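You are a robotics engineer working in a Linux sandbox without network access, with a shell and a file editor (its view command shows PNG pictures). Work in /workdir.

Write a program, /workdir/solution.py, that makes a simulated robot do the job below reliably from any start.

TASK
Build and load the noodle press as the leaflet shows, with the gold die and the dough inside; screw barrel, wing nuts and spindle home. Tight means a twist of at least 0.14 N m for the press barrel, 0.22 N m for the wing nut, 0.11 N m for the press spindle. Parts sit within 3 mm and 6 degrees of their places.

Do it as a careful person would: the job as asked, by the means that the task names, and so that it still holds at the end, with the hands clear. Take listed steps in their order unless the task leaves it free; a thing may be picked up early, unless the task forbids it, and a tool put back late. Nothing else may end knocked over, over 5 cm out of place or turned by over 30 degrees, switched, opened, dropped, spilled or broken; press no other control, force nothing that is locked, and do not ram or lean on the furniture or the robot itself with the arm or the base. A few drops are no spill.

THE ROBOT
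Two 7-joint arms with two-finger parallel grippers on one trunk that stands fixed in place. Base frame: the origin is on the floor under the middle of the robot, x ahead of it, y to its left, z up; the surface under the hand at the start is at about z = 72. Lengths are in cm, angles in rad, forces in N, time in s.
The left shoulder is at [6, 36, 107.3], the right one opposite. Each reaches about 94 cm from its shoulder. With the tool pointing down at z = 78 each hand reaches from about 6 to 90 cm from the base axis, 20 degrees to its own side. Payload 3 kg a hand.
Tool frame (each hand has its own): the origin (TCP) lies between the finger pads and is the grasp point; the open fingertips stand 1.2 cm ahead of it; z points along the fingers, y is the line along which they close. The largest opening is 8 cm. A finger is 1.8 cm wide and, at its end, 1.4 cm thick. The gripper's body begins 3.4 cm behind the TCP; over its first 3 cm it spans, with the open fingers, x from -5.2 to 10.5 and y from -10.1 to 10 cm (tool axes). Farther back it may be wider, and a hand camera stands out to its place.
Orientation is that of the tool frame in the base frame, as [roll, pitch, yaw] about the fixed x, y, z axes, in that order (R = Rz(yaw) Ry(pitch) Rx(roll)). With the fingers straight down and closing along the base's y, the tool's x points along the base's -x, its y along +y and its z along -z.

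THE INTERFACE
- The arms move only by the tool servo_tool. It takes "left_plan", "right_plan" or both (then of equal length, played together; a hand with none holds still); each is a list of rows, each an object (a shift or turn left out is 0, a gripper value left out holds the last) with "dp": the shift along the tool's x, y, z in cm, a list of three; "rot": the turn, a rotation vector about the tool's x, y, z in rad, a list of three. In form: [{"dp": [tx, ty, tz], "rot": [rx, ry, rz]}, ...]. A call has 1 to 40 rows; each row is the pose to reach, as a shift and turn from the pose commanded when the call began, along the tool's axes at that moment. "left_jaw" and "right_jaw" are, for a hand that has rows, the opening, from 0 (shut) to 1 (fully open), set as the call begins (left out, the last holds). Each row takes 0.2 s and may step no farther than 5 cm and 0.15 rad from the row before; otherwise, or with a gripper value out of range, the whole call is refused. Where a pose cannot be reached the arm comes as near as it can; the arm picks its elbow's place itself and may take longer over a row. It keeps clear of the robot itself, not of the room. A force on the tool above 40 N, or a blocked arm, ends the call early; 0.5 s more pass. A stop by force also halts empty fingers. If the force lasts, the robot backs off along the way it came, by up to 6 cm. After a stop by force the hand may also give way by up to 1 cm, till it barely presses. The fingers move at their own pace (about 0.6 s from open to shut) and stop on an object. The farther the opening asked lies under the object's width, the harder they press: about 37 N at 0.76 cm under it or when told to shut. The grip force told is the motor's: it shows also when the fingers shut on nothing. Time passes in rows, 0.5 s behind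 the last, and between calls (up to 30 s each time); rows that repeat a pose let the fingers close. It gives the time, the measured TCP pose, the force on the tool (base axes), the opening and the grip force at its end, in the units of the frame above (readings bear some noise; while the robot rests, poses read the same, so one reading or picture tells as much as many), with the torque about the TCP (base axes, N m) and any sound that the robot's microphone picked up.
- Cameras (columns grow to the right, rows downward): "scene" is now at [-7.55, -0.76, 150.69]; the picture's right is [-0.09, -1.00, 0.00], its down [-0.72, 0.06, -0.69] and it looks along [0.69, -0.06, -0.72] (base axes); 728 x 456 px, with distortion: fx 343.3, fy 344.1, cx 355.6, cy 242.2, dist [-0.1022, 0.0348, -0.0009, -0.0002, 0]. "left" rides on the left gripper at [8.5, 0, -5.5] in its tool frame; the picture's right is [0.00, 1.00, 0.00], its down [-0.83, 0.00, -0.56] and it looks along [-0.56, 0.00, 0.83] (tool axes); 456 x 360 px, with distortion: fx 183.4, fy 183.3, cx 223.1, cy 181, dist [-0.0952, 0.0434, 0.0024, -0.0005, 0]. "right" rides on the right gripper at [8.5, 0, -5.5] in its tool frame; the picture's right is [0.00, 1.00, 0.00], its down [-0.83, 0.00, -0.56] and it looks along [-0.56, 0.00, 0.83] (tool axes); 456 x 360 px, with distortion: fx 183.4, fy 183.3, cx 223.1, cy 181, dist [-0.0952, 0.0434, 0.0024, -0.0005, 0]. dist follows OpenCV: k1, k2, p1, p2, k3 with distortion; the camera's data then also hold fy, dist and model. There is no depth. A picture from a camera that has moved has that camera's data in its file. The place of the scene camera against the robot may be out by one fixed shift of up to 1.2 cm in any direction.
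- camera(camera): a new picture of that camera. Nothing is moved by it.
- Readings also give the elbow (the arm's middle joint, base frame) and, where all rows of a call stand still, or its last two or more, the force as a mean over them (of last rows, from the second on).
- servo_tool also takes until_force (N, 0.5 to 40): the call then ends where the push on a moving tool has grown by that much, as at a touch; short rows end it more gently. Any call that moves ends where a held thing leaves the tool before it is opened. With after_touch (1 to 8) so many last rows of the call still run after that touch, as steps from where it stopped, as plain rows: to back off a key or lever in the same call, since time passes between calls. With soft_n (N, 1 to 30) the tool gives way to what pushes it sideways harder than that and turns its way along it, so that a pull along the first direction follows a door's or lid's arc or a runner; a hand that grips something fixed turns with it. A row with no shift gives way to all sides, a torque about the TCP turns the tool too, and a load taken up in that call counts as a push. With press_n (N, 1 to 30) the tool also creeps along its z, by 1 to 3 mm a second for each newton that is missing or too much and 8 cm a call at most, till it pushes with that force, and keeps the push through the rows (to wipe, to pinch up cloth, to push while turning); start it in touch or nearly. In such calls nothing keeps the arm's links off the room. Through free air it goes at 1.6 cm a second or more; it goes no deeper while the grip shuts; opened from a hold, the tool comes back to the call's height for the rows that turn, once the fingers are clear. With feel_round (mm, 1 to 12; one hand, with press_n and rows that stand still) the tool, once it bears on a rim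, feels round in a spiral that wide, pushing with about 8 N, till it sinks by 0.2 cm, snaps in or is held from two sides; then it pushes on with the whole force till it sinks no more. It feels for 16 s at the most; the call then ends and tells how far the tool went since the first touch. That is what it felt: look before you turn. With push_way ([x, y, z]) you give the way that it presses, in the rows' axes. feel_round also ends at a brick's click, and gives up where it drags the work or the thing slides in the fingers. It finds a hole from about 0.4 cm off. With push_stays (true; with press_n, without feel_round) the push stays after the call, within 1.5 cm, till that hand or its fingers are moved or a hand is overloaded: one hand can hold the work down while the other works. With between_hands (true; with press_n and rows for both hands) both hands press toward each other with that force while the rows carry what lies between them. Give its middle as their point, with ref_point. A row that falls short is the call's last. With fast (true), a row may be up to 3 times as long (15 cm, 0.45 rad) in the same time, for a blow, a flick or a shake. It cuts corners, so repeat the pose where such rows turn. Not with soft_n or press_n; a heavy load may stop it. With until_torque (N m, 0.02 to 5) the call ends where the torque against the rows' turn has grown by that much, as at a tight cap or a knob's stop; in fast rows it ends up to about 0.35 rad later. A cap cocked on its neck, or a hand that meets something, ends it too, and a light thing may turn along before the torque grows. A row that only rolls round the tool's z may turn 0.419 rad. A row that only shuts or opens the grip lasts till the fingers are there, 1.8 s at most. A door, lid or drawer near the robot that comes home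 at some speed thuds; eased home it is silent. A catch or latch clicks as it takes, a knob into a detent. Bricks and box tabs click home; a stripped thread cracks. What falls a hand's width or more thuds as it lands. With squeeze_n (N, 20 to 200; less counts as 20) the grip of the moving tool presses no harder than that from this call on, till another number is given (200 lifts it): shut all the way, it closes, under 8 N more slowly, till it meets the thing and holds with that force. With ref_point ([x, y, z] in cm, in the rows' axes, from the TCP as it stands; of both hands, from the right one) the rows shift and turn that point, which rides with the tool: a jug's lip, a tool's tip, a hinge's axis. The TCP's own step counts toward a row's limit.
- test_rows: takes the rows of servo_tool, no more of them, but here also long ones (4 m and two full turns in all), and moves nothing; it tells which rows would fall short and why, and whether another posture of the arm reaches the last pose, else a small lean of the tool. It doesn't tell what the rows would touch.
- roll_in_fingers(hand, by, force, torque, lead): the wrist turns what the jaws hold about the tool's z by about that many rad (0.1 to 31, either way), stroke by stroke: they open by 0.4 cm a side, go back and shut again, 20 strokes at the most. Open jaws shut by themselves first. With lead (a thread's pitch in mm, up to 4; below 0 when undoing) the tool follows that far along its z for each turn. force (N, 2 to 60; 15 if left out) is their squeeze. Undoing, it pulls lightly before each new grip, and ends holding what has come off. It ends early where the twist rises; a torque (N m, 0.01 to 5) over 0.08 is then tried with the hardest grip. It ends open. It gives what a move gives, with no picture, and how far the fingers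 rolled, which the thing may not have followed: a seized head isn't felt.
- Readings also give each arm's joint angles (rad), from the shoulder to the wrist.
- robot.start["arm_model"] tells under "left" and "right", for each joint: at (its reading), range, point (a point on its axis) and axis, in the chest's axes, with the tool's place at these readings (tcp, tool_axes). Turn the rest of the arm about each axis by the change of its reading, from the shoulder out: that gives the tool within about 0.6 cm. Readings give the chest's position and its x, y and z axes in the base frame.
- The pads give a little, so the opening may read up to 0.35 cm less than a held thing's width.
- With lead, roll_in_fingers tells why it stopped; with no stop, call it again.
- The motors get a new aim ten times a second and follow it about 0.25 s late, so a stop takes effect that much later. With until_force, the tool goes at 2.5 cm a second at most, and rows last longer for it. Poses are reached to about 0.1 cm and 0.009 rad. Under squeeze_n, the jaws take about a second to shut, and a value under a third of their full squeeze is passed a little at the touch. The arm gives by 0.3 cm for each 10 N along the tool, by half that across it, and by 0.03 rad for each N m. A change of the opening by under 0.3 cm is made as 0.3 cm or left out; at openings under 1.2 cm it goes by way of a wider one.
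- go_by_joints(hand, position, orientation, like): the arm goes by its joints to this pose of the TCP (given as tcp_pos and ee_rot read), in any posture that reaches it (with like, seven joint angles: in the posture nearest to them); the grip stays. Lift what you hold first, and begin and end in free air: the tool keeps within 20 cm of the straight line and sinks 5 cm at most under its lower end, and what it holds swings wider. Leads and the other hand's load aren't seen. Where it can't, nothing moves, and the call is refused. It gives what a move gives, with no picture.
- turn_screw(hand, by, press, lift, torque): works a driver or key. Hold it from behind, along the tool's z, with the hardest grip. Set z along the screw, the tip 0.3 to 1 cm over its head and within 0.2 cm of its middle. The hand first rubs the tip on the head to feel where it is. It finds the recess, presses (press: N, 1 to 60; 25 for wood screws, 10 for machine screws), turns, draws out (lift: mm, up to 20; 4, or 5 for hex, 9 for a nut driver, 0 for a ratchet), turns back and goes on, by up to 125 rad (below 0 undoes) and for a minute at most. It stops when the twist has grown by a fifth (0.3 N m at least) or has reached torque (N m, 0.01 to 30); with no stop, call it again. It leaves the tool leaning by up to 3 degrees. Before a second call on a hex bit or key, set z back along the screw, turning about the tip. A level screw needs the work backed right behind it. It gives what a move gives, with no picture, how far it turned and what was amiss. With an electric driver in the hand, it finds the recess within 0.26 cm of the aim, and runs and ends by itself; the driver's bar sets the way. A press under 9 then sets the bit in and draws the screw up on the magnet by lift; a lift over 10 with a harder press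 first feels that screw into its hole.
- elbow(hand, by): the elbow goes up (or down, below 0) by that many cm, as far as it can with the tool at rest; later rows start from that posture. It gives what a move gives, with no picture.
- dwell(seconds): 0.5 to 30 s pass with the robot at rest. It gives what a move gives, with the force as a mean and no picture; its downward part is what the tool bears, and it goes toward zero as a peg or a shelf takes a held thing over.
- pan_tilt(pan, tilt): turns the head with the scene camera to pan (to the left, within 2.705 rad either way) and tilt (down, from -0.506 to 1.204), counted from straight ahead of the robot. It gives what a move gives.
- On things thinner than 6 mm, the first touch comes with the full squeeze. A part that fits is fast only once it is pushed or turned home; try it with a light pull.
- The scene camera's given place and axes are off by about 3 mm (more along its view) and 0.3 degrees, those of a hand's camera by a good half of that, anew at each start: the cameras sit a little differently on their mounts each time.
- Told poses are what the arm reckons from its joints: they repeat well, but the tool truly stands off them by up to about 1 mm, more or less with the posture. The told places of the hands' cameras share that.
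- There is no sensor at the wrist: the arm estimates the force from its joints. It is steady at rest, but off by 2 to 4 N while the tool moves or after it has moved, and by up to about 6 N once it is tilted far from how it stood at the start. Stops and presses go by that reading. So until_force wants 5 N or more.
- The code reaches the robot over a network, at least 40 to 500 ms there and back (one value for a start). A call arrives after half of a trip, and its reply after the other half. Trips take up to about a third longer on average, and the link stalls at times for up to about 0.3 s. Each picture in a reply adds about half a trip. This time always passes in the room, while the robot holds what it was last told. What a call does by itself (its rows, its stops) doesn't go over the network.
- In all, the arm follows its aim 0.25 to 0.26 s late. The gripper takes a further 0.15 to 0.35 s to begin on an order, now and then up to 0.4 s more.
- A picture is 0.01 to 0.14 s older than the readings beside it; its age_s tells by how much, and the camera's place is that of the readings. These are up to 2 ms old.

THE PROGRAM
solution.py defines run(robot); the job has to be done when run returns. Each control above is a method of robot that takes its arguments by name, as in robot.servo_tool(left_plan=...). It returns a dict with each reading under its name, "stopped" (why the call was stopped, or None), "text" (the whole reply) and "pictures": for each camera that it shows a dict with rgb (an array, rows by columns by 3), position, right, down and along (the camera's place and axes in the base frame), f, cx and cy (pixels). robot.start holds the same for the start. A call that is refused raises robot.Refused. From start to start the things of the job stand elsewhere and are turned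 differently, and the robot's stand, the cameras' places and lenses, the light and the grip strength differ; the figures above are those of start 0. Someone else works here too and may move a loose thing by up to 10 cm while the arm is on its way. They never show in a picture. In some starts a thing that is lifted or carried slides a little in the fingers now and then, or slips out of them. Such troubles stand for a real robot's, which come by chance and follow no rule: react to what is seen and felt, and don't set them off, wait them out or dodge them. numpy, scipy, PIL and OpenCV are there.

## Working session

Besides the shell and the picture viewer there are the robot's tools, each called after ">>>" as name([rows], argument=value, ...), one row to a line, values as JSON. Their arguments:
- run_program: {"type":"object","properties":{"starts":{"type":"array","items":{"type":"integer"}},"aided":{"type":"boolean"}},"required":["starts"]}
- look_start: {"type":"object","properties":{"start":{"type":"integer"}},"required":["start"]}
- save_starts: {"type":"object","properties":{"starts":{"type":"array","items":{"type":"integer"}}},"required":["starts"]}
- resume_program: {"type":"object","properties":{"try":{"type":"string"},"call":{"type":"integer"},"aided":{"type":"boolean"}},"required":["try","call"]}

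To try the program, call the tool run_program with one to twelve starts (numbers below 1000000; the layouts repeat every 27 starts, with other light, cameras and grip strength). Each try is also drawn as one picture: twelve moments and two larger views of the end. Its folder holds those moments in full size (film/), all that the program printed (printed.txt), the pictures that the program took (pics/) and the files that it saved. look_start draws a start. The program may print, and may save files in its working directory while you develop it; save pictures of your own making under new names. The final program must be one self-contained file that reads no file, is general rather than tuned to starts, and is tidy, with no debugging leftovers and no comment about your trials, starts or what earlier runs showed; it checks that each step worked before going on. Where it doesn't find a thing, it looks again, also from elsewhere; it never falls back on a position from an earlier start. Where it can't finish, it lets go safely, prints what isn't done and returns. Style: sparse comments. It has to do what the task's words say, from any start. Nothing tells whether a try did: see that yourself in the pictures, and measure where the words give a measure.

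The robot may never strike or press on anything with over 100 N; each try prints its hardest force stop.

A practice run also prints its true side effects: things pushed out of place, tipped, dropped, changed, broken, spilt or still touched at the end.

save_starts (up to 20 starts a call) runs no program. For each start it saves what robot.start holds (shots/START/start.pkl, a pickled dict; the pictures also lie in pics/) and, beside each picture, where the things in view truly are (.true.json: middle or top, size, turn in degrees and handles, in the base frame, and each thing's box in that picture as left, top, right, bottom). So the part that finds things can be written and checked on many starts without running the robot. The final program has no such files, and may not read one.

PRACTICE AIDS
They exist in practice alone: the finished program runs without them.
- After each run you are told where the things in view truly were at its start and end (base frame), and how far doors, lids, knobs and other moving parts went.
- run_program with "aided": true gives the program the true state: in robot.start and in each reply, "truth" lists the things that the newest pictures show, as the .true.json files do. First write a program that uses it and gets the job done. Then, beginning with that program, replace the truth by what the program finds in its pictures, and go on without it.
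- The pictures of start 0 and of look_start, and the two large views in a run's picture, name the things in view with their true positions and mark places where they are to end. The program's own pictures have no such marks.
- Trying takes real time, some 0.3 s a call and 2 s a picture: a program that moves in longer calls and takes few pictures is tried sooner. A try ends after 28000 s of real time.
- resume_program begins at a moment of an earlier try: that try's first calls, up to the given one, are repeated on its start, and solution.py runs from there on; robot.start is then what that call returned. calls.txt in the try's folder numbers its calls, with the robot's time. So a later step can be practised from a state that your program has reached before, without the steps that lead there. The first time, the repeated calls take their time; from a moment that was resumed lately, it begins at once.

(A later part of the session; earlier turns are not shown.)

```bash
cd /workdir; ls; ls src tmp runs | head -150; wc -l src/*
```

```text
pics
runs
shots
solution.py
src
src_036
start0
tmp
runs:
003_start0
004_start0
005_start0
006_start16
007_start16
008_start16
009_start16
010_start16
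011_start16
012_start16
013_start43
014_start43
015_start43
016_start43
017_start43
018_start43
019_start43
020_start43
021_start43
022_start43
023_start43
024_start43
025_start43
026_start0
026_start1
026_start2
026_start3
026_start4
026_start5
026_start6
026_start7
027_start43
028_start43
029_start0
029_start1
029_start2
029_start3
030_start27
030_start28
030_start29
030_start30
031_start27
031_start28
031_start29
031_start30
032_start27
032_start28
032_start29
032_start30
032_start31
032_start32
032_start33
032_start34
032_start35
032_start36
032_start37
032_start38
033_start14
033_start17
033_start6
034_start1
034_start14
034_start16
034_start17
034_start18
034_start22
034_start6
034_start9
035_start11
035_start14
035_start6
035_start9
036_start10
036_start11
036_start16
036_start17
036_start2
036_start33
036_start4
036_start8
037_start10
037_start12
037_start14
037_start15
037_start16
037_start18
037_start4
037_start8
038_start10
038_start14
038_start15
038_start16
038_start18
038_start20
038_start4
038_start8

src:
10_geometry.py
20_shapes.py
30_body.py
40_planning.py
50_view.py
55_find.py
60_hand.py
70_cell.py
75_handling.py
80_steps.py

tmp:
base.py
bundle.py
closetest.py
collect.py
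data.py
dev.py
dl.py
dry.py
dryall.sh
ex.sh
ex_head.txt
findtest.py
geo.py
last.sh
lib.py
list.py
m1.py
mkcollect.sh
mkdev.sh
mont.py
nuttest.py
p1.txt
p2.txt
par.sh
plantest.py
reach.py
resume.py
sheet.py
sheet0.png
sheet1.png
sheet2.png
shifttest.py
sub.py
t.py
t2.py
truthcell.py
v.png
v1.png
x.py
   91 src/10_geometry.py
  147 src/20_shapes.py
   53 src/30_body.py
  366 src/40_planning.py
  175 src/50_view.py
  176 src/55_find.py
  218 src/60_hand.py
  208 src/70_cell.py
  312 src/75_handling.py
  238 src/80_steps.py
 1984 total
```

```bash
cd /workdir; cat src/80_steps.py
```

```text
# ---------------------------------------------------------------- the steps of the leaflet

DESCENTS = {
    'cup': Descent(0.4, 0.6, -0.3, 0), 'bridge': Descent(11.7, 0.6, -0.3, 3), 'die': Descent(0.6, 0.35, 0.1, 3),
    'barrel': Descent(1.1, 0.9, 0.2, 0), 'dough': Descent(4.8, 4.2, 3.8, 0), 'piston': Descent(1.6, 0.9, 0.25, 0),
    'yoke': Descent(2.7, 0.5, -0.3, 3), 'nut': Descent(1.5, 1.1, 0.4, 5), 'spindle': Descent(2.0, 1.4, 0.45, 4)}
# turn, travel: how far the part turns and sinks at the least; rise: the TCP above it; opening, jaw: to wind back and to drive it
Thread = namedtuple('Thread', 'tight turn travel rise opening jaw pace options')
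THREADS = {
    'barrel': Thread(0.14, 18, 0.2, 2.75, 5.0, 0, 0.3, dict(squeeze_n=FIRM_GRIP, until_torque=0.55)),
    'nut': Thread(0.22, 44, 0.7, 0.42, 4.7, 1.9, 0.4, dict(squeeze_n=FIRM_GRIP, until_torque=0.8)),
    'spindle': Thread(0.11, 28, 0.6, 2.7, 5.2, 0, 0.25, dict(squeeze_n=LIGHT_GRIP, until_torque=0.5, press_n=3))}
TWIST_MARGIN = 0.25
# the half-open fingers drive a nut's wings like a fork: the wings' lag behind them as a stroke begins and ends
FORK_LAG = (0.25, 0.66)


def sweep(hand, p, opening, world):
    """The widest range of yaws in which the hand can turn about the vertical through p, from its anticlockwise end."""
    side = SIDES[hand.name]
    yaws = np.sort(np.arctan2(p[1] + 36 * side, p[0] - 6) - side * np.linspace(*ROLL_RANGE, 108))[::-1]
    cost = strain(hand.name, tool(p, yaws), opening, world)
    runs = [list(run) for free, run in itertools.groupby(range(len(yaws)), lambda i: cost[i] < cost.min() + 14) if free]
    if not runs:
        raise Trouble('the hand cannot turn over the press')
    longest = max(runs, key=len)
    return yaws[longest[0]], yaws[longest[-1]]


def choose_seat(cell, hand, stud):
    kind = hand.load.kind
    targets = seats(kind, cell.stand, stud)
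    T = targets @ inv(hand.load.T)
    cost = seat_strain(hand.name, hand.load.T, hand.grasp.hold.width, targets, cell.obstacles())
    roll = posture(hand.name, T)[1]
    if kind in ('nut', 'spindle'):
        cost += 3 * SIDES[hand.name] * roll
    else:
        cost += 0.5 * np.abs(roll - hand.roll)
    if not np.isfinite(cost.min()):
        raise Trouble(f'the {kind} cannot be brought to its place')
    return cost.argmin()


def seat(cell, hand, stud):
    """Carries the held part over its place, measures both there and lowers it. Returns the pose of the seat."""
    kind, choice = hand.load.kind, choose_seat(cell, hand, stud)
    descent = DESCENTS[kind]

    def goal():
        return seats(kind, cell.stand, stud)[choice] @ inv(hand.load.T)

    for attempt in range(4):
        expected = goal()
        hand.go(shifted(expected, (descent.rim + 2) * Z))
        view = hand.look()
        if cell.follow_load(hand, view) < LEAST_SCORE[kind] / 2:
            raise Trouble(f'the {kind} is not in the fingers as it was taken')
        cell.follow_stand([view], [*cell.obstacles(), hand.held])
        if (attempt or norm((goal() - expected)[:3, 3]) < 0.35) and lower(hand, goal() @ hand.load.T, descent):
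            return goal() @ hand.load.T
    raise Trouble(f'the {kind} did not go into its place')


def twirl(hand, angle, pace, jaw=None, at=None, **options):
    """Turns the hand clockwise about its own axis, once the fingers have moved and it stands at the point."""
    waits = 2 * (jaw is not None or at is not None)
    angles = np.r_[np.zeros(waits), np.linspace(0, angle, int(np.ceil(abs(angle) / pace)) + 1)[1:]]
    shift = np.zeros(3) if at is None else carry(inv(hand.T), at[None])[0]
    return hand.send([shift] * len(angles), np.outer(angles, Z), jaw, **options) if len(angles) else None


def wind_back(hand, point, yaw, opening):
    twirl(hand, hand.yaw - yaw, 0.4, opening, point)
    hand.settle(tool(point, yaw), 0.13)


def resists(hand, twist):
    """Grips and turns on in small steps; true once the part stands against this twist."""
    hand.set_jaw(0)
    before = -np.inf
    for _ in range(7):
        twirl(hand, 0.03, 0.1)
        note('more', 'screw', hand.twist, None, hand.opening, hand.reading('grasp_force'), twist)
        if hand.twist > twist or min(hand.twist, before) > twist - 0.09:
            return True
        before = hand.twist
    return False


def start_thread(cell, hand, nut):
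    """Turns the nut by the tips of its wings with a light push, so that the thread takes."""
    last = sweep(hand, nut.p + 0.3 * Z, THREADS['nut'].opening, cell.obstacles(nut))[1]
    twirl(hand, max(hand.yaw - last - 0.3, 0), 0.4, press_n=4, squeeze_n=LIGHT_GRIP)
    nut.T = pose(nut.p) @ spin(hand.yaw + np.pi / 2)


def screw(cell, hand, part):
    """Turns the part stroke by stroke; true once it is tight."""
    thread, forked = THREADS[part.kind], part.kind == 'nut'
    first, last = sweep(hand, part.p + thread.rise * Z, thread.opening, cell.obstacles(part))
    note('sweep', part.kind, first, None, last)
    turned, idle = 0.0, [0.0]
    while turned < 1.7 * thread.turn:
        centre = part.p + (thread.rise + thread.travel * max(0, 1 - turned / thread.turn)) * Z
        start = first - (first - heading(part.T) + FORK_LAG[0]) % np.pi * forked
        wind_back(hand, centre, start, thread.opening)
        tight = thread.tight + TWIST_MARGIN + np.median(idle)
        if turned > thread.turn and resists(hand, tight):
            return True
        stopped = twirl(hand, hand.yaw - last - 0.22, thread.pace, thread.jaw, **thread.options)
        note('stroke', part.kind, turned, None, hand.twist, hand.opening, hand.reading('grasp_force'), (stopped or '')[15:60], hand.p - part.p, hand.reading('contact_force'))
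        turned += max(start - hand.yaw - np.ptp(FORK_LAG) * forked, 1)
        part.T = pose(part.p) @ spin(hand.yaw + FORK_LAG[1])
        if not stopped:
            idle.append(hand.twist)
        elif 'torque' in stopped and resists(hand, tight):
            return True
    return False


STEPS = [('cup', 0), ('bridge', 0), ('die', 0), ('barrel', 0), ('dough', 0), ('piston', 0), ('yoke', 0),
         ('nut', -POST), ('nut', POST), ('spindle', 0)]


def is_near(part, place, height):
    off = part.p - place
    return norm(off[:2]) < (0.2 if part.kind == 'cup' else 0.35) and abs(off[2]) < height and part.up[2] > 0.99


def sits_right(cell, part, views):
    cell.follow_stand(views, cell.obstacles())
    if part.kind == 'dough':
        return cell.dough_is_in(views)
    turns = np.outer([-0.35, 0.35], np.eye(6)[5]) * (part.kind in THREADS)
    thing = best_fit(part, turns, views, cell.obstacles(part), [0.3, 0.3, 0.2, 0.03, 0.03, 0.2]).thing
    note('seated', part.kind, rating(thing, views, []), thing, thing.p - part.p)
    return rating(thing, views, []) > (0.68 if part.kind == 'die' else 0.35) and is_near(thing, part.p, 0.3)


def reach_for(cell, part, stud):
    """Brings a hand down around a part that is on its thread."""
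    world, thread = cell.obstacles(part), THREADS[part.kind]
    hand = cell.hands[seating_hands(part.kind, seats(part.kind, cell.stand, stud), world)[0]]
    centre = part.p + (thread.rise + thread.travel) * Z
    goal = tool(centre, np.mean(sweep(hand, centre, thread.opening, world)))
    hand.go(shifted(goal, 5 * Z), thread.opening + 0.6)
    if hand.touch_down(goal, 9, 0.4):
        raise Trouble(f'the fingers did not get down beside the {part.kind}')
    return hand


def install(cell, kind, stud):
    place = seats(kind, cell.stand, stud)[0]
    part = next((t for t in cell.built + cell.loose if t.kind == kind and is_near(t, place[:3, 3], 0.55)), None)
    if part is None:
        hand = bring(cell, kind, stud)
        part, hand.load = Thing(kind, seat(cell, hand, stud)), None
        cell.built.append(part)
        if kind == 'nut':
            start_thread(cell, hand, part)
    else:
        if part in cell.loose:
            cell.loose.remove(part)
            cell.built.append(part)
        part.T = place @ spin((heading(part.T) - heading(place)) * (kind == 'nut'))
        if kind not in THREADS:
            return
        hand = reach_for(cell, part, stud)
    tight = kind not in THREADS or screw(cell, hand, part)
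    hand.set_jaw(THREADS[kind].opening if kind in THREADS else min(hand.grasp.hold.width + 1.0, hand.grasp.hold.opening))
    hand.rise(6)
    if not (sits_right(cell, part, [hand.look()]) or sits_right(cell, part, cell.look_at(part.p + Z, 2, [hand.name]))):
        cell.built.remove(part)
        cell.look_for(hand, Thing(kind, shifted(part.T, (5 if kind == 'dough' else 1.5) * Z)))
        raise Trouble(f'the {kind} is not in its place')
    if not tight:
        raise Trouble(f'the {kind} is not tight')


def set_aside(cell, hand):
    grasp = hand.grasp
    taken = Thing(hand.load.kind, grasp.T @ grasp.in_hand)
    move = plan_move(taken, cell.obstacles(), [grasp], standing(taken))
    put_down(cell, hand, move.place if move else grasp.T)


def recover(cell, thoroughly):
    """Leaves the hands empty and in free air, and finds out where things are now."""
    for hand in cell.hands.values():
        if hand.load and still_holds(cell, hand):
            set_aside(cell, hand)
        elif hand.load:
            part, hand.load = hand.held, None
            hand.set_jaw(hand.grasp.opening)
            hand.rise(np.clip(part.p[2] + 9 - hand.p[2], 3, 9) if part.p[2] < 85 else 2)
            cell.look_for(hand, part)
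        elif not hand.parked:
            if hand.reading('grasp_force') > 1:
                hand.set_jaw(hand.opening + 1)
            hand.rise(np.clip(98 - hand.p[2], 0, 5))
    if thoroughly:
        cell.survey()


def persist(cell, name, action):
    """Tries a step until it works; false if it will not."""
    for attempt in range(7):
        try:
            if attempt:
                recover(cell, attempt in (3, 5))
            action()
            return True
        except (Trouble, cell.robot.Refused) as trouble:
            print(f'{name}: {trouble}')
    return False


def withdraw(cell):
    for hand in cell.hands.values():
        try:
            if hand.load:
                hand.touch_down(shifted(hand.T, (TABLE + 1.5 - hand.p[2]) * Z), 8, 0.5)
                release(hand, hand.grasp.opening)
            if not hand.parked:
                hand.park()
        except (Trouble, cell.robot.Refused) as trouble:
            print(f'the {hand.name} hand could not withdraw: {trouble}')


def run(robot):
    cell = Cell(robot)
    to_do = list(STEPS)
    if persist(cell, 'preparation', lambda: prepare(cell)) or cell.stand:
        while to_do and persist(cell, to_do[0][0], lambda: install(cell, *to_do[0])):
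            to_do.pop(0)
    withdraw(cell)
    print('Not done: ' + ', '.join(kind for kind, _ in to_do) if to_do else 'The press is built and loaded.')
```

```bash
cd /workdir; cat src/75_handling.py
```

```text
# ---------------------------------------------------------------- taking and putting down

LIGHT_GRIP, FIRM_GRIP, FULL_GRIP = 20, 28, 200
AWKWARD = 16
# Heights above the seat: where the part first meets it, under which the part counts as in, and how deep it is led.
# feel: how wide to feel round where it catches, in mm
Descent = namedtuple('Descent', 'rim entered deepest feel')


def adapted(move, before, part):
    """The move for the part as it really lies, or None if it has to be planned again."""
    axis = 2 if part.kind in ROUND else slice(0, 3)
    choices = before @ spin(np.array([0, np.pi]))
    before = min(choices, key=lambda T: np.abs(T[:3, axis] - part.T[:3, axis]).max())
    if move.grasp.cost > 9 or np.abs(before[:3, axis] - part.T[:3, axis]).max() > 0.06 or norm(before[:3, 3] - part.p) > 0.5:
        return None
    change = rotvec(part.T @ inv(before)) * Z if part.kind not in ROUND else swing(before[:3, 2], part.T[:3, 2]) * Z
    return move._replace(grasp=move.grasp._replace(T=pose(part.p, turn(change)) @ pose(-before[:3, 3]) @ move.grasp.T))


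def take(cell, part, plan, depth=0):
    """Plans a move, checks it from near by and lifts the part. Returns the move, or None if nothing was lifted."""
    move = plan(cell.obstacles(part))
    if clear_way(cell, part, plan, move, depth):
        return None
    for attempt in range(4):
        before, seen_from = part.T, move.grasp
        if not cell.inspect(part, seen_from):
            return None
        move = adapted(move, before, part) or plan(cell.obstacles(part))
        if move is None:
            return None
        if attempt or move.grasp.hand == seen_from.hand:
            note('move', part.kind, move.cost, part, move.grasp.hand, move.grasp.hold, move.place is not None and move.place[:3, 3])
            grip(cell, part, move.grasp)
            return move


def pinch_dough(hand, standing_up):
    """Closes a little farther each time, till the fingers just bear on the dough; a bigger step would dent it."""
    for width in np.arange(2.92, 2.2, -0.055):
        hand.set_jaw(3.5, squeeze_n=LIGHT_GRIP)
        hand.set_jaw(width)
        force = hand.reading('grasp_force')
        hand.set_jaw(None)
        note('pinch', 'dough', width, None, hand.opening, force, hand.reading('grasp_force'))
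        if min(force, hand.reading('grasp_force')) > 0.5 and abs(hand.opening - width) < 0.1:
            if width < 2.85 or not standing_up:
                return
            hand.line(hand.T @ spin(0.22), jaw=3.5)
    raise Trouble('the fingers did not feel the dough')


def grip(cell, part, grasp):
    hand = cell.hands[grasp.hand]
    part.tried_grasps.append(grasp.T)
    hand.go(shifted(grasp.T, 5 * Z), grasp.opening)
    for force in (6, 8, 10):
        touched = hand.touch_down(grasp.T, force, 0.45)
        if hand.p[2] < grasp.T[2, 3] + 0.4:
            break
    else:
        raise Trouble(f'the fingers did not get down beside the {part.kind}')
    if touched and tip_room(grasp.T, (grasp.opening, grasp.hold.width), cell.obstacles()) < 0.3:
        hand.rise(0.1)
    if part.kind == 'dough':
        pinch_dough(hand, standing(part))
    else:
        hand.set_jaw(0, squeeze_n=LIGHT_GRIP if part.kind == 'cup' else FULL_GRIP)
    note('grip', part.kind, hand.opening, None, hand.reading('grasp_force'), hand.p - grasp.T[:3, 3])
    if abs(hand.opening - grasp.hold.width) > 0.6:
        hand.set_jaw(max(grasp.opening, hand.opening + 0.5))
        raise Trouble(f'the fingers did not close on the {part.kind} as planned')
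    in_hand = inv(hand.T) @ grasp.T @ grasp.in_hand
    in_hand[1, 3] = grasp.in_hand[1, 3]
    if part.p[2] > 80 and 'force' in (hand.line(shifted(hand.T, 0.6 * Z), 0.15, until_force=14) or ''):
        hand.set_jaw(grasp.opening)
        raise Trouble(f'the {part.kind} does not come off')
    hand.load, hand.grasp = Thing(part.kind, in_hand), grasp
    cell.loose.remove(part)
    hand.line(shifted(hand.T, 4.5 * Z), 1.5)
    hand.check_hold()
    if part.kind == 'dough' and not still_holds(cell, hand):
        raise Trouble('the dough slipped out of the fingers')


def still_holds(cell, hand):
    return hand.feels_load() and (hand.load.kind != 'dough' or cell.follow_load(hand, hand.look()) > LEAST_SCORE['dough'])


def release(hand, opening):
    """Lets go, withdraws upward and returns the part as it was left."""
    part = hand.held
    hand.set_jaw(opening)
    hand.load = None
    hand.rise(5)
    return part


def put_down(cell, hand, place):
    kind, resting = hand.load.kind, place @ hand.grasp.in_hand
    if kind == 'spindle' and resting[2, 2] > 0.9:
        return stand_in_block(cell, hand, resting)
    place = shifted(place, max(0, resting[2, 3] - (place @ hand.load.T)[2, 3]) * Z * (kind == 'dough'))
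    hand.go(shifted(place, 2 * Z))
    for force in (5.5, 7.5):
        hand.touch_down(shifted(place, (0 if kind == 'dough' else -0.3) * Z), force, 0.3)
        if hand.p[2] < place[2, 3] + 0.3:
            break
    part = laid_flat(release(hand, hand.grasp.opening), cell.obstacles())
    part.T[2, 3] -= footing(part, cell.obstacles())[0] * (kind in BARS)
    cell.loose.append(part)
    return part


def upright_at(T, p):
    return pose(p, turn(swing(T[:3, 2], Z)) @ T[:3, :3])


def stand_in_block(cell, hand, resting):
    block = cell.known('block')
    for _ in range(3):
        hand.go(shifted(upright_at(resting, block.p + 3.3 * Z) @ inv(hand.load.T), 4.6 * Z))
        view = hand.look()
        cell.follow_load(hand, view)
        result = fit(block, [view], [*cell.obstacles(block), hand.held], [0.2, 0.2, 0.06, 0, 0, 0.01])
        note('block', 'block', result.share, result.thing, result.sight)
        block.T[:2, 3] = result.thing.p[:2]
        seat = upright_at(resting, block.p + 3.3 * Z)
        if lower(hand, seat, Descent(2.6, 1.6, 0.0, 7)):
            release(hand, hand.grasp.opening)
            cell.loose.append(Thing('spindle', seat))
            return cell.loose[-1]
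    raise Trouble('the spindle did not go into its block')


def lower(hand, seat, descent):
    """Lowers the held part into its seat, feeling round where it catches. True if it went in."""
    goal = seat @ inv(hand.load.T)
    hand.settle(shifted(goal, (descent.rim + 0.4) * Z))
    for attempt in range(4):
        hand.touch_down(shifted(goal, descent.deepest * Z), 6 + attempt, 0.2 if hand.p[2] - goal[2, 3] < 4 else 0.4)
        hand.check_hold()
        note('lower', hand.load.kind, hand.p[2] - goal[2, 3], hand.held, hand.reading('contact_force'))
        if hand.p[2] - goal[2, 3] < descent.entered:
            return True
        if descent.feel:
            found = hand.feel_round(descent.feel)
            hand.check_hold()
            note('felt', hand.load.kind, hand.p[2] - goal[2, 3], hand.held, hand.p - goal[:3, 3], hand.reading('contact_force'))
            if not found and attempt:
                break
            if found and hand.p[2] - goal[2, 3] < descent.entered + 0.25:
                return True
            goal[:2, 3] = hand.p[:2] if found else goal[:2, 3]
    return False


def bring(cell, kind, stud):
    """Gets a part into a hand, held so that it can be seated."""
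    part, moves = None, 0
    for _ in range(9):
        targets = seats(kind, cell.stand, stud)
        if part not in cell.loose:
            part = nearest_loose(cell, kind, targets[0, :3, 3])
        hands = seating_hands(kind, targets, cell.obstacles(part))
        move = take(cell, part, lambda world: plan_step(part, world, hands, targets, leeway=10 * moves))
        if move and move.place is None:
            return cell.hands[move.grasp.hand]
        if move:
            part, moves = put_down(cell, cell.hands[move.grasp.hand], move.place), moves + 1
    raise Trouble(f'the {kind} could not be taken the right way')


def nearest_loose(cell, kind, point):
    if not any(t.kind == kind for t in cell.loose):
        cell.mirages = []
        cell.survey()
    if not any(t.kind == kind for t in cell.loose):
        raise Trouble(f'the {kind} was not found')
    return min((t for t in cell.loose if t.kind == kind), key=lambda t: norm(t.p - point))


def ease(part, world):
    """The cost of the best grasp there is."""
    return min([g.cost for g in any_grasps(part, world)[:1]] + [99])


def move_aside(cell, part, keep_free=(), depth=0):
    """Puts the part down where it is easy to take once the press is built."""
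    future = [*finished_press(cell.stand), *keep_free]
    hands = seating_hands(part.kind, seats(part.kind, cell.stand, np.sign((inv(cell.stand.T) @ part.T)[0, 3]) * POST
                                           * (part.kind == 'nut')), cell.fixed + [cell.stand])
    for _ in range(5):
        move = take(cell, part, lambda world: plan_step(part, world, hands, None, future), depth)
        if move:
            put_down(cell, cell.hands[move.grasp.hand], move.place)
        if move or part not in cell.loose:
            return
    raise Trouble(f'the {part.kind} could not be moved aside')


def lies_on(upper, part):
    hull = carry(part.T, part.shape.hull)
    above = np.c_[hull[hull[:, 2] > part.p[2]] + 0.7 * Z, np.zeros((hull[:, 2] > part.p[2]).sum())]
    return upper.p[2] > part.p[2] and clearance(above[None], [upper])[0] < 0


def clear_way(cell, part, plan, move, depth):
    """Moves what hinders the plan for the part: another part, or the stand while it is bare. True if it did so."""
    others = [t for t in cell.loose if t is not part and t.kind != 'ribbon die'] if depth < 2 else []
    keep_free = [Thing('elbow room', pose(part.p))]
    for other in others:
        if lies_on(other, part):
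            move_aside(cell, other, keep_free, depth + 1)
            return True
    if move and move.grasp.cost < AWKWARD + 6 * (part.kind == 'nut'):
        return False
    if not cell.built and depth < 2 and ease(part, [*cell.fixed, cell.stand]) >= AWKWARD and make_room(cell, part, depth):
        return True
    near = [t for t in others if not move or norm(t.p - part.p) < t.shape.radius + part.shape.radius + 8]
    plans = [(plan(cell.obstacles(part, other)), other) for other in near]
    freed, other = min((p for p in plans if p[0]), key=lambda p: p[0].cost + 5 * (p[1].kind in BARS), default=(None, None))
    if freed and (not move or freed.grasp.cost < move.grasp.cost - 8):
        if freed.place is not None:
            resting = freed.place @ freed.grasp.in_hand
            keep_free += [Thing(part.kind, resting), Thing('elbow room', pose(resting[:3, 3]))]
        move_aside(cell, other, keep_free, depth + 1)
        return True
    if not move and not (part.kind in BARS and drag_nearer(cell, part)):
        raise Trouble(f'there is no way to take the {part.kind}')
    return not move


def drag_nearer(cell, bar):
    plan = plan_drag(bar, cell.obstacles(bar))
    if plan is None:
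        return False
    hand = cell.hands[plan[0]]
    hand.go(shifted(plan[1], 4 * Z), 0)
    thing, score = cell.locate(bar, [hand.look()], 2.5)
    note('drag', bar.kind, score, thing)
    if score >= LEAST_SCORE[bar.kind]:
        bar.T = thing.T
        _, start, end = plan_drag(bar, cell.obstacles(bar)) or plan
        hand.go(shifted(start, 2 * Z))
        hand.touch_down(shifted(start, -0.7 * Z), 6, 0.2)
        note('hook', bar.kind, hand.p[2] - start[2, 3], None, hand.reading('contact_force'))
        hand.line(shifted(end, (hand.p[2] - start[2, 3]) * Z), 0.4, press_n=8, push_way=list(map(float, -hand.T[2, :3])))
        note('hooked', bar.kind, hand.p[2] - start[2, 3], None, hand.reading('contact_force'))
        hand.rise(5)
    cell.loose.remove(bar)
    if not cell.search_near(bar.kind, bar.p, 10):
        cell.survey()
    return True


def make_room(cell, part=None, depth=0):
    """Slides the stand to a better place, or first moves a part that is in its way. True if it did either."""
    world = cell.obstacles()
    move = plan_shift(cell.stand, cell.home, world, part)
    beside = [t for t in cell.loose if t is not part and t.kind != 'ribbon die'
              and clearance(np.r_[t.p, t.shape.radius][None], [cell.stand]) < 3]
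    for other in beside if depth < 2 and (move is None or move.cost > AWKWARD) else ():
        freed = plan_shift(cell.stand, cell.home, [t for t in world if t is not other], part)
        if freed and freed.cost < (move.cost - 6 if move else np.inf):
            move_aside(cell, other, [Thing('stand', freed.place @ freed.grasp.in_hand)], depth + 1)
            return True
    if move:
        shift_stand(cell, move)
    return move is not None


def shift_stand(cell, move):
    hand = cell.hands[move.grasp.hand]
    hand.go(shifted(move.grasp.T, 6 * Z), move.grasp.opening)
    cell.follow_stand([hand.look()], cell.obstacles())
    start = cell.stand.T @ inv(move.grasp.in_hand)
    hand.settle(shifted(start, 5 * Z), 0.1)
    for force in (8, 10):
        hand.touch_down(start, force, 0.45)
        if hand.p[2] < start[2, 3] + 0.5:
            break
    else:
        raise Trouble('the fingers did not get down beside the post')
    hand.set_jaw(0, squeeze_n=FULL_GRIP)
    hand.line(shifted(start, 1.2 * Z), 0.4)
    hand.line(shifted(move.place, 1.2 * Z), 0.5)
    hand.line(shifted(hand.T, (start[2, 3] - hand.p[2]) * Z), 0.3)
    note('shift', 'stand', hand.opening, None, hand.reading('contact_force'), hand.p - move.place[:3, 3], move.place[:3, 3] - start[:3, 3])
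    cell.stand.T = move.place @ move.grasp.in_hand
    hand.set_jaw(move.grasp.opening + 1)
    hand.rise(6)
    cell.follow_stand(cell.look_at(cell.stand.p + 6 * Z, 2, [hand.name]), cell.obstacles(), 1.5)


def prepare(cell):
    """Fetches the parts that the built press would shut in, and brings the stand into reach of the hands."""
    if not cell.stand:
        cell.survey()
    for _ in range(12):
        bare = [*cell.fixed, cell.stand]
        shut_in = next((t for t in cell.loose if t.kind != 'ribbon die'
                        and clearance(np.r_[t.p, t.shape.radius + 10][None], [cell.stand]) < 3
                        and ease(t, bare + finished_press(cell.stand) * (t.kind not in ('cup', 'bridge')))
                        > max(AWKWARD - 4, ease(t, cell.fixed) + 6)), None)
        if shut_in:
            move_aside(cell, shut_in)
        elif stand_strain(cell.stand) < 3 and displacement(cell.stand.T, cell.home) < 1.07 or not make_room(cell):
            return
```

```bash
cd /workdir; cat src/60_hand.py src/70_cell.py
```

```text
# ---------------------------------------------------------------- moving one hand

def bearing(hand, T, roll):
    """A tool pose as place, lean and yaw, with the yaw counted so that the last joint stays in its range."""
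    lean = swing(-Z, T[:3, 2])
    expected = np.arctan2(T[1, 3] + 36 * SIDES[hand], T[0, 3] - 6) - SIDES[hand] * roll
    yaw = expected + wrap(heading(turn(-lean) @ T[:3, :3] @ DOWN) - expected)
    return np.r_[T[:3, 3], lean, yaw]


def leg(a, b, step, angle=0.135):
    d = b - a
    if norm(d[:6]) < 1e-9:
        angle *= 2.9
    count = int(np.ceil(max(norm(d[:3]) / step, (norm(d[3:]) + 0.15 * min(norm(d[3:6]), abs(d[6]))) / angle) - 1e-9))
    rows = a + np.outer(np.arange(1, count + 1) / max(count, 1), d)
    return tool(rows[:, :3], rows[:, 6], rows[:, 3:6]) if count else np.zeros((0, 4, 4))


def routes(a, b):
    """Ways from a to b: up, across and down, the lowest first, and then the same drawn back toward the robot."""
    low = max(min(a[2], b[2]), 82) if norm((a - b)[:2]) > 6 else max(a[2], b[2])
    for drawn_back in (False, True):
        for height in [low] + [h for h in (80, 84, 88, 92, 95, 98, 101, 105) if h > low + 1]:
            start, end = np.r_[a[:2], max(a[2], height), a[3:]], np.r_[b[:2], max(b[2], height), b[3:]]
            between = [np.r_[min(60, a[0], b[0]), (start + end)[1:3] / 2, 0, 0, 0, (a[6] + b[6]) / 2]] * drawn_back
            in_passing = norm(end[:3] - start[:3]) / 4.6 * 0.11 + 0.15
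            extra = (b[6] - a[6]) - np.clip(b[6] - a[6], -in_passing, in_passing)
            if abs(extra) > 0.3 and not drawn_back:
                yield [a, start, start + np.eye(7)[6] * extra, end, b]
                yield [a, start, end - np.eye(7)[6] * extra, end, b]
            yield [a, start, *between, end, b]


class Hand:
    def __init__(self, cell, name):
        self.cell, self.name, self.lens = cell, name, Lens()
        self.load = self.grasp = None
        self.parked = False

    def reading(self, key):
        return self.cell.reply[f'{self.name}_{key}']

    @property
    def T(self):
        return pose(self.reading('tcp_pos'), Rotation.from_euler('xyz', self.reading('ee_rot')).as_matrix())

    @property
    def p(self):
        return self.T[:3, 3]

    @property
    def opening(self):
        return self.reading('opening')

    @property
    def roll(self):
        return self.reading('joint angles')[6]

    @property
    def yaw(self):
        return bearing(self.name, self.T, self.roll)[6]

    @property
    def twist(self):
        """The torque against a clockwise turn."""
        return self.reading('ft_torque')[2]

    @property
    def held(self):
        return Thing(self.load.kind, self.T @ self.load.T)

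    def look(self):
        picture = self.cell.robot.camera(camera=self.name)['pictures'][self.name]
        return View(picture, self.T, self.opening, self.lens)

    def feels_load(self):
        return self.opening > self.grasp.hold.width - 0.75 and (self.load.kind == 'dough' or self.reading('grasp_force') > 1)

    def check_hold(self):
        if self.load and not self.feels_load():
            raise Trouble(f'the {self.load.kind} slipped in the fingers')

    def send(self, shifts, turns, jaw=None, **options):
        """Plays rows given in the tool's axes. Returns why the call stopped, if it did."""
        options[f'{self.name}_plan'] = [{'dp': list(map(float, d)), 'rot': list(map(float, w))} for d, w in zip(shifts, turns)]
        if jaw is not None:
            options[f'{self.name}_jaw'] = float(np.clip(jaw / 8, 0, 1))
        self.parked = False
        self.cell.reply = self.cell.robot.servo_tool(**options)
        return self.cell.reply['stopped']

    def play(self, poses, jaw=None, **options):
        """Goes through poses of the base frame."""
        while len(poses):
            rows = inv(self.T) @ poses[:40]
            turns = rotvec(rows)
            count = next((i for i in range(1, len(rows)) if norm(turns[i]) > 2.95), len(rows))
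            stopped = self.send(rows[:count, :3, 3], turns[:count], jaw, **options)
            if stopped:
                return stopped
            poses, jaw = poses[count:], None
            if len(poses):
                poses = np.concatenate([self.between(poses[0], 4.6)[:-1], poses])
        return None

    def between(self, goal, step, angle=0.135):
        start = self.T
        d, w = goal[:3, 3] - start[:3, 3], rotvec(goal @ inv(start))
        rolls_only = norm(d) < 0.3 and norm(across(w, start[:3, 2])) < 0.02 and norm(w) > 0.3
        count = int(np.ceil(max(norm(d) / step, norm(w) / (0.145 if rolls_only else angle), 1)))
        share = np.arange(1, count + 1)[:, None] / count
        return pose(start[:3, 3] + share * d, turn(share * w) @ start[:3, :3])

    def line(self, goal, step=3.0, jaw=None, **options):
        return self.play(self.between(goal, step), jaw, **options)

    def settle(self, goal, within=0.06):
        """Goes to a near pose and takes out what the joints' friction leaves."""
        for _ in range(3):
            if norm((self.p - goal[:3, 3])[:2]) < within and abs(self.p[2] - goal[2, 3]) < 0.15 \
                    and norm(rotvec(goal @ inv(self.T))) < within / 10:
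                break
            self.line(goal, 1.5)

    def touch_down(self, goal, force=6.0, step=0.3):
        """Sinks toward the pose, slowly at the end; true if something was met on the way."""
        drag = np.clip(-self.reading('contact_force')[2], 0, 6)
        poses = self.between(goal, step)
        if self.p[2] > goal[2, 3] + 1:
            poses = np.concatenate([self.between(shifted(goal, 0.6 * Z), step), shifted(goal, np.outer([0.4, 0.25, 0.12, 0], Z))])
        return 'force' in (self.play(poses, until_force=float(force + drag)) or '')

    def feel_round(self, width):
        """Feels for a hole under the load; true if the load sank or is held from two sides."""
        still = np.zeros((3, 3))
        return 'sank' in (self.send(still, still, press_n=6, feel_round=width, push_way=list(map(float, -self.T[2, :3]))) or '')

    def rise(self, height, jaw=None):
        self.line(shifted(self.T, height * Z), 2.5, jaw)

    def set_jaw(self, opening, **options):
        self.send(np.zeros((2, 3)), np.zeros((2, 3)), opening, **options)

    def gaps(self, poses, world):
        spare, balls = bulk(self.name, poses)
        extra = paired(FINGER, self.opening)
        if self.load:
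            hull = carry(self.load.T, self.load.shape.hull)
            extra = np.vstack([extra, np.c_[hull, np.full(len(hull), 0.3)]])
        gap = room(balls, world)
        return spare, gap, np.minimum(gap, room(placed(poses, extra), world))

    def route(self, goal, world):
        a, b = bearing(self.name, self.T, self.roll), bearing(self.name, goal, posture(self.name, goal)[1])
        ends = self.gaps(np.array([self.T, goal]), world)
        best, best_margin = None, -np.inf
        for way in routes(a, b):
            parts = [leg(p, q, 1.4, 0.09) for p, q in zip(way, way[1:])]
            poses = np.concatenate([goal[None], *parts])
            spare, bulk_gap, gap = self.gaps(poses, world)
            crossing = slice(1 + len(parts[0]), len(poses) - len(parts[-1]))
            short_hop = norm(a[:3] - b[:3]) < 8 and norm((a - b)[:2]) < 2 and norm((a - b)[3:]) < 0.2
            wanted = min(1.3, ends[2].min() - 0.3) if short_hop else 1.3
            margin = min(gap[crossing].min(initial=9) - wanted, bulk_gap.min() - min(0.5, ends[1].min() - 0.3),
                         (spare.min() - min(0, ends[0].min())) / 2 + 0.5)
            if margin > best_margin:
                best, best_margin = way, margin
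            if margin >= 0:
                break
        if best_margin < -1.0:
            raise Trouble('no free way for the hand')
        steps = [2.5] + [4.6] * (len(best) - 3) + [3.0]
        return np.concatenate([*(leg(p, q, s) for p, q, s in zip(best, best[1:], steps)), goal[None]][:-1] or [goal[None]])

    def go(self, goal, jaw=None):
        """Travels to the pose around everything that is known."""
        self.cell.make_way(self)
        for attempt in range(3):
            if attempt == 2 or self.is_wound_up():
                self.unwind()
            stopped = self.play(self.route(goal, self.cell.obstacles()), jaw)
            self.check_hold()
            if stopped and 'left the tool' not in stopped:
                raise Trouble(f'the arm was stopped: {stopped}')
            if norm(self.p - goal[:3, 3]) < 1 and norm(rotvec(goal @ inv(self.T))) < 0.06 and not self.is_wound_up():
                return self.lift_elbow()
        raise Trouble('the arm did not get there')

    def lift_elbow(self):
        """Keeps the elbow at the top, where the model of the arm has it."""
        joints = self.reading('joint angles')
        if abs(np.sin(joints[1]) * np.sin(joints[2])) > 0.17:
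            self.cell.reply = self.cell.robot.elbow(hand=self.name, by=30)
            note('elbow', self.name, joints[2], None, self.reading('joint angles')[2])

    def is_wound_up(self):
        joints = self.reading('joint angles')
        return abs(joints[2]) > 1.5 or abs(joints[4]) > 2.5

    def unwind(self):
        """Takes up the arm's usual posture, well away from the work."""
        note('unwind', self.name, 0, None, self.reading('joint angles'))
        self.draw_back(52, 36, 104)
        self.cell.reply = self.cell.robot.go_by_joints(
            hand=self.name, position=list(self.reading('tcp_pos')), orientation=list(self.reading('ee_rot')),
            like=[0, -0.2, 0, 2.4, 0, 1, float(posture(self.name, self.T)[1])])

    def draw_back(self, x, outward, z):
        side = SIDES[self.name]
        yaw = np.clip(side * self.yaw, -1.7, 2.9) * side
        self.play(self.route(tool([x, -outward * side, z], yaw), self.cell.obstacles()))

    def park(self):
        self.draw_back(38, 47, 101)
        self.parked = True


# ---------------------------------------------------------------- keeping track of the work place

KIT = ('bridge', 'yoke', 'cup', 'piston', 'die', 'spindle', 'ribbon die', 'barrel', 'dough', 'nut', 'nut')
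LEAST_SCORE = {**dict.fromkeys(('board', 'stand', *KIT), 0.5), 'die': 0.45, 'dough': 0.3, 'spindle': 0.3, 'ribbon die': 0.55}
CAMERA, CAMERA_SLOPE = np.array([8.5, 0, -5.5]), 0.594
LOOKOUTS = {'left': [(59, 20, 0.33), (69, 22, 0.42), (67, 7, 0.42), (59, 2, 0.33)],
            'right': [(59, -19, 0.33), (68, -17, 0.42), (69, -40, 0.42), (59, -42, 0.33)]}


def aimed(eye, yaw, slope):
    """The tool pose that puts the camera at eye, looking along yaw at this slope from the vertical."""
    R = turn(np.multiply.outer(yaw, Z)) @ turn(np.multiply.outer(CAMERA_SLOPE - slope, Y)) @ DOWN
    return pose(eye - R @ CAMERA, R)


def best_fit(thing, steps, views, world, slack, basis=np.eye(3)):
    """The best of the fits that start from where the thing is expected, and from these steps away."""
    starts = [Thing(thing.kind, moved(thing.T, np.kron(np.eye(2), basis) @ step)) for step in np.vstack([np.zeros(6), *steps])]
    fits = [fit(start, views, world, slack, basis=basis) for start in starts]
    return max(fits, key=lambda f: f.share + 0.03 * (f is fits[0]))


def rating(thing, views, known):
    return match(thing, np.zeros((1, 3)), views, clue_maps(thing.kind, views, known))[0]


class Cell:
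    def __init__(self, robot):
        self.robot, self.reply = robot, robot.start
        self.hands = {name: Hand(self, name) for name in SIDES}
        self.fixed, self.built, self.loose, self.mirages = [], [], [], []
        self.stand = self.home = None

    def obstacles(self, *without):
        return [t for t in (*self.fixed, self.stand, *self.built, *self.loose) if t and t not in without]

    def make_way(self, hand):
        for other in self.hands.values():
            if other is not hand and not other.parked:
                other.park()

    def known(self, kind):
        return next(t for t in self.obstacles() if t.kind == kind)

    def missing(self):
        kinds = list(KIT)
        for thing in self.built + self.loose:
            kinds.remove(thing.kind)
        return kinds

    def overview(self):
        views = []
        for hand in sorted(self.hands.values(), key=lambda h: (h.parked, h.name)):
            taken = []
            for x, y, slope in LOOKOUTS[hand.name]:
                hand.go(aimed(np.array([x, y, 105]), 0, slope), 8)
                taken.append(hand.look())
            if not hand.lens.calibrated:
                calibrate(taken)
            views += taken
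        return views

    def survey(self):
        """Looks over the whole table and brings the list of things up to date."""
        views = self.overview()
        if not self.stand:
            self.find_furnishings(views)
        for part in list(self.loose):
            thing, score = self.locate(part, views, 2.5)
            note('again', part.kind, score, thing)
            if score < LEAST_SCORE[part.kind]:
                self.loose.remove(part)
            elif norm(thing.p - part.p) > 0.5:
                part.T = thing.T
        for kind in self.missing():
            thing, score = find(kind, views, self.obstacles() + [t for t in self.mirages if t.kind == kind])
            note('survey', kind, score, thing)
            if score >= LEAST_SCORE[kind]:
                self.loose.append(thing)
        for kind in self.missing():
            self.search_closely(kind, views)

    def find_furnishings(self, views):
        board, score = find('board', views, [])
        if score < LEAST_SCORE['board']:
            raise Trouble('the board was not found')
        fixed = furnishings(board)
        stand, score = find('stand', views, fixed)
        if score < LEAST_SCORE['stand']:
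            raise Trouble('the stand was not found')
        self.fixed, self.stand, self.home = fixed + find_leaflet(views, [*fixed, stand]), stand, stand.T.copy()

    def search_closely(self, kind, views):
        for spot in spots(kind, views, clue_maps(kind, views, self.obstacles()), None, 0):
            if self.search_near(kind, spot, 3):
                return

    def search_near(self, kind, spot, within):
        spot = np.r_[spot[:2], floor_height(spot[None], self.obstacles())[0] + 1.5]
        views = self.look_at(spot, 2)
        thing, score = find(kind, views, self.obstacles(), spot, within) if views else (None, 0)
        note('closely', kind, score, thing)
        if score >= LEAST_SCORE[kind]:
            self.loose.append(thing)
        return score >= LEAST_SCORE[kind]

    def look_for(self, hand, part):
        """Finds a part that has got away: straight under where it was, near by, or anywhere."""
        views, known = [hand.look()], self.obstacles()
        over_barrel = self.built and self.built[-1].kind == 'barrel' and norm((part.p - self.stand.p)[:2]) < 4
        if part.kind == 'dough' and over_barrel and self.dough_is_in(self.look_at(self.built[-1].p + 3 * Z)):
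            return self.loose.append(Thing('dough', seats('dough', self.stand)[0]))
        drops = np.arange(0, footing(part, known)[0] + 0.5, 0.25)
        scores = match(part, -np.outer(drops, Z), views, clue_maps(part.kind, views, [])) if len(drops) else np.zeros(0)
        candidates = [find(part.kind, views, known, part.p, 4)]
        for drop in drops[np.argsort(-scores)[:2]]:
            thing = fit(Thing(part.kind, shifted(part.T, -drop * Z)), views, known, [0.3, 0.3, 0.3, 0.05, 0.05, 0.1]).thing
            if clearance(np.r_[thing.p, 1.0][None], [t for t in known if t.kind != 'board']) < 2 + 3 * (part.kind in BARS):
                candidates.append((thing, rating(thing, views, []) - 0.1))
        thing, score = max(candidates, key=lambda c: c[1])
        note('lost', part.kind, score, thing, [c[1] for c in candidates])
        if score >= LEAST_SCORE[part.kind]:
            self.loose.append(thing)
        elif not self.search_near(part.kind, part.p, 12):
            self.survey()

    def look_at(self, point, count=1, hands=SIDES):
        """Views of a point from near by, each from another side."""
        yaw, slope, far = (a.ravel() for a in np.meshgrid(np.arange(24) * np.pi / 12, (0.2, 0.4, 0.6, 0.8), (15, 19, 24)))
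        eyes = point - far[:, None] * (np.sin(slope)[:, None] * level(yaw) - np.cos(slope)[:, None] * Z)
        T, cost, views = aimed(eyes, yaw, slope), 0.6 * far + 5 * np.abs(slope - 0.5), []
        for thing in self.obstacles():
            local = carry(inv(thing.T), np.vstack([point, eyes]))
            cost += 10 * np.any([solid.hides(local[1:], local[0], 0.8) for solid in thing.shape.solids], 0)
        for _ in range(count):
            costs = {hand: cost + 3 * strain(hand.name, T, 8.0, self.obstacles()) + 4 * hand.parked
                     + np.abs(posture(hand.name, T)[1] - hand.roll) for hand in map(self.hands.get, hands)}
            hand = min(costs, key=lambda h: costs[h].min())
            best = costs[hand].argmin()
            if np.isfinite(costs[hand][best]):
                hand.go(T[best], 8)
                views.append(hand.look())
                cost += 2 * (7 - norm(eyes - eyes[best])).clip(0)
        return views

    def locate(self, part, views, within):
        known = self.obstacles(part)
        if part.p[2] < 78 and not (part.kind == 'spindle' and part.up[2] > 0.9):
            return find(part.kind, views, known, part.p, within + 3 * (part.kind in BARS))
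        thing = best_fit(part, np.outer([-0.35, 0.35], np.eye(6)[5]), views, known, [0.3, 0.3, 0.3, 0.03, 0.03, 0.2]).thing
        return thing, rating(thing, views, [])

    def inspect(self, part, grasp):
        """Looks at the part from above the grasp and corrects its pose. False if it is not where it was."""
        hand, least, views = self.hands[grasp.hand], LEAST_SCORE[part.kind], []
        for rise, opening in ((11, 8), (5, grasp.opening)):
            hand.go(shifted(grasp.T, rise * Z), opening)
            views.append(hand.look())
            thing, score = self.locate(part, views[-1:], 2.5)
            note('look', part.kind, score, thing)
            if score < 0.85 * least:
                thing, score = self.locate(part, views[-1:], 12)
                note('wide', part.kind, score, thing)
            if score >= least and norm(thing.p - part.p) > 1.5:
                part.T = thing.T
                return False
        thing, score = self.locate(part, views, 2.5)
        note('both', part.kind, score, thing)
        if score < 0.85 * least:
            self.loose.remove(part)
            self.mirages.append(part)
            if not self.search_near(part.kind, part.p, 12):
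                self.survey()
            return False
        part.T = thing.T
        return True

    def dough_is_in(self, views):
        """The empty bore mirrors the gold die; dough that is stuck in the mouth is bright."""
        barrel, shares = self.known('barrel'), []
        points = barrel.p + np.c_[ring(0.9, 12), np.full(12, 1.25)]
        for view in views:
            at_mouth = points + (view.eye - points) * 1.65 / (view.eye[2] - points[0, 2])
            uv = view.project(points[norm((at_mouth - barrel.p)[:, :2]) < 1.55])
            if len(uv):
                shares += list(lookup(view.likeness('die') + view.likeness('dough'), uv[None]).ravel())
        note('bore', 'dough', np.mean(shares), None, len(shares))
        return len(shares) > 2 and np.mean(shares) < 0.45

    def follow_stand(self, views, world, slack=0.25):
        """Corrects the pose of the stand, and with it that of the parts on it."""
        result = fit(self.stand, views, [t for t in world if t is not self.stand], [slack, slack, 0.06, 0, 0, slack / 10],
                     (1.2 * slack, 0.6 * slack, 0.15, 0.06, 0.0))
        note('stand', 'stand', result.share, result.thing, result.sight)
        motion = shifted(result.thing.T, (self.stand.p - result.thing.p) * Z) @ inv(self.stand.T)
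        for thing in (self.stand, *self.built):
            thing.T = motion @ thing.T
        return result.share

    def follow_load(self, hand, view):
        """Corrects how the part sits in the fingers, and tells how well it is seen there."""
        slides = [sign * step for sign in (-1, 1) for step in np.diag([0.6, 0, 0.6, 0, 0.15, 0])[[0, 2, 4]]]
        result = best_fit(hand.held, slides, [view], [], [0.25, 0.04, 0.1, 0.005, 0.03, 0.05], hand.T[:3, :3])
        note('held', hand.load.kind, result.share, result.thing, result.sight, (inv(hand.T) @ result.thing.T - hand.load.T)[:3, 3], rating(result.thing, [view], []))
        hand.load.T = inv(hand.T) @ result.thing.T
        return rating(result.thing, [view], [])
```

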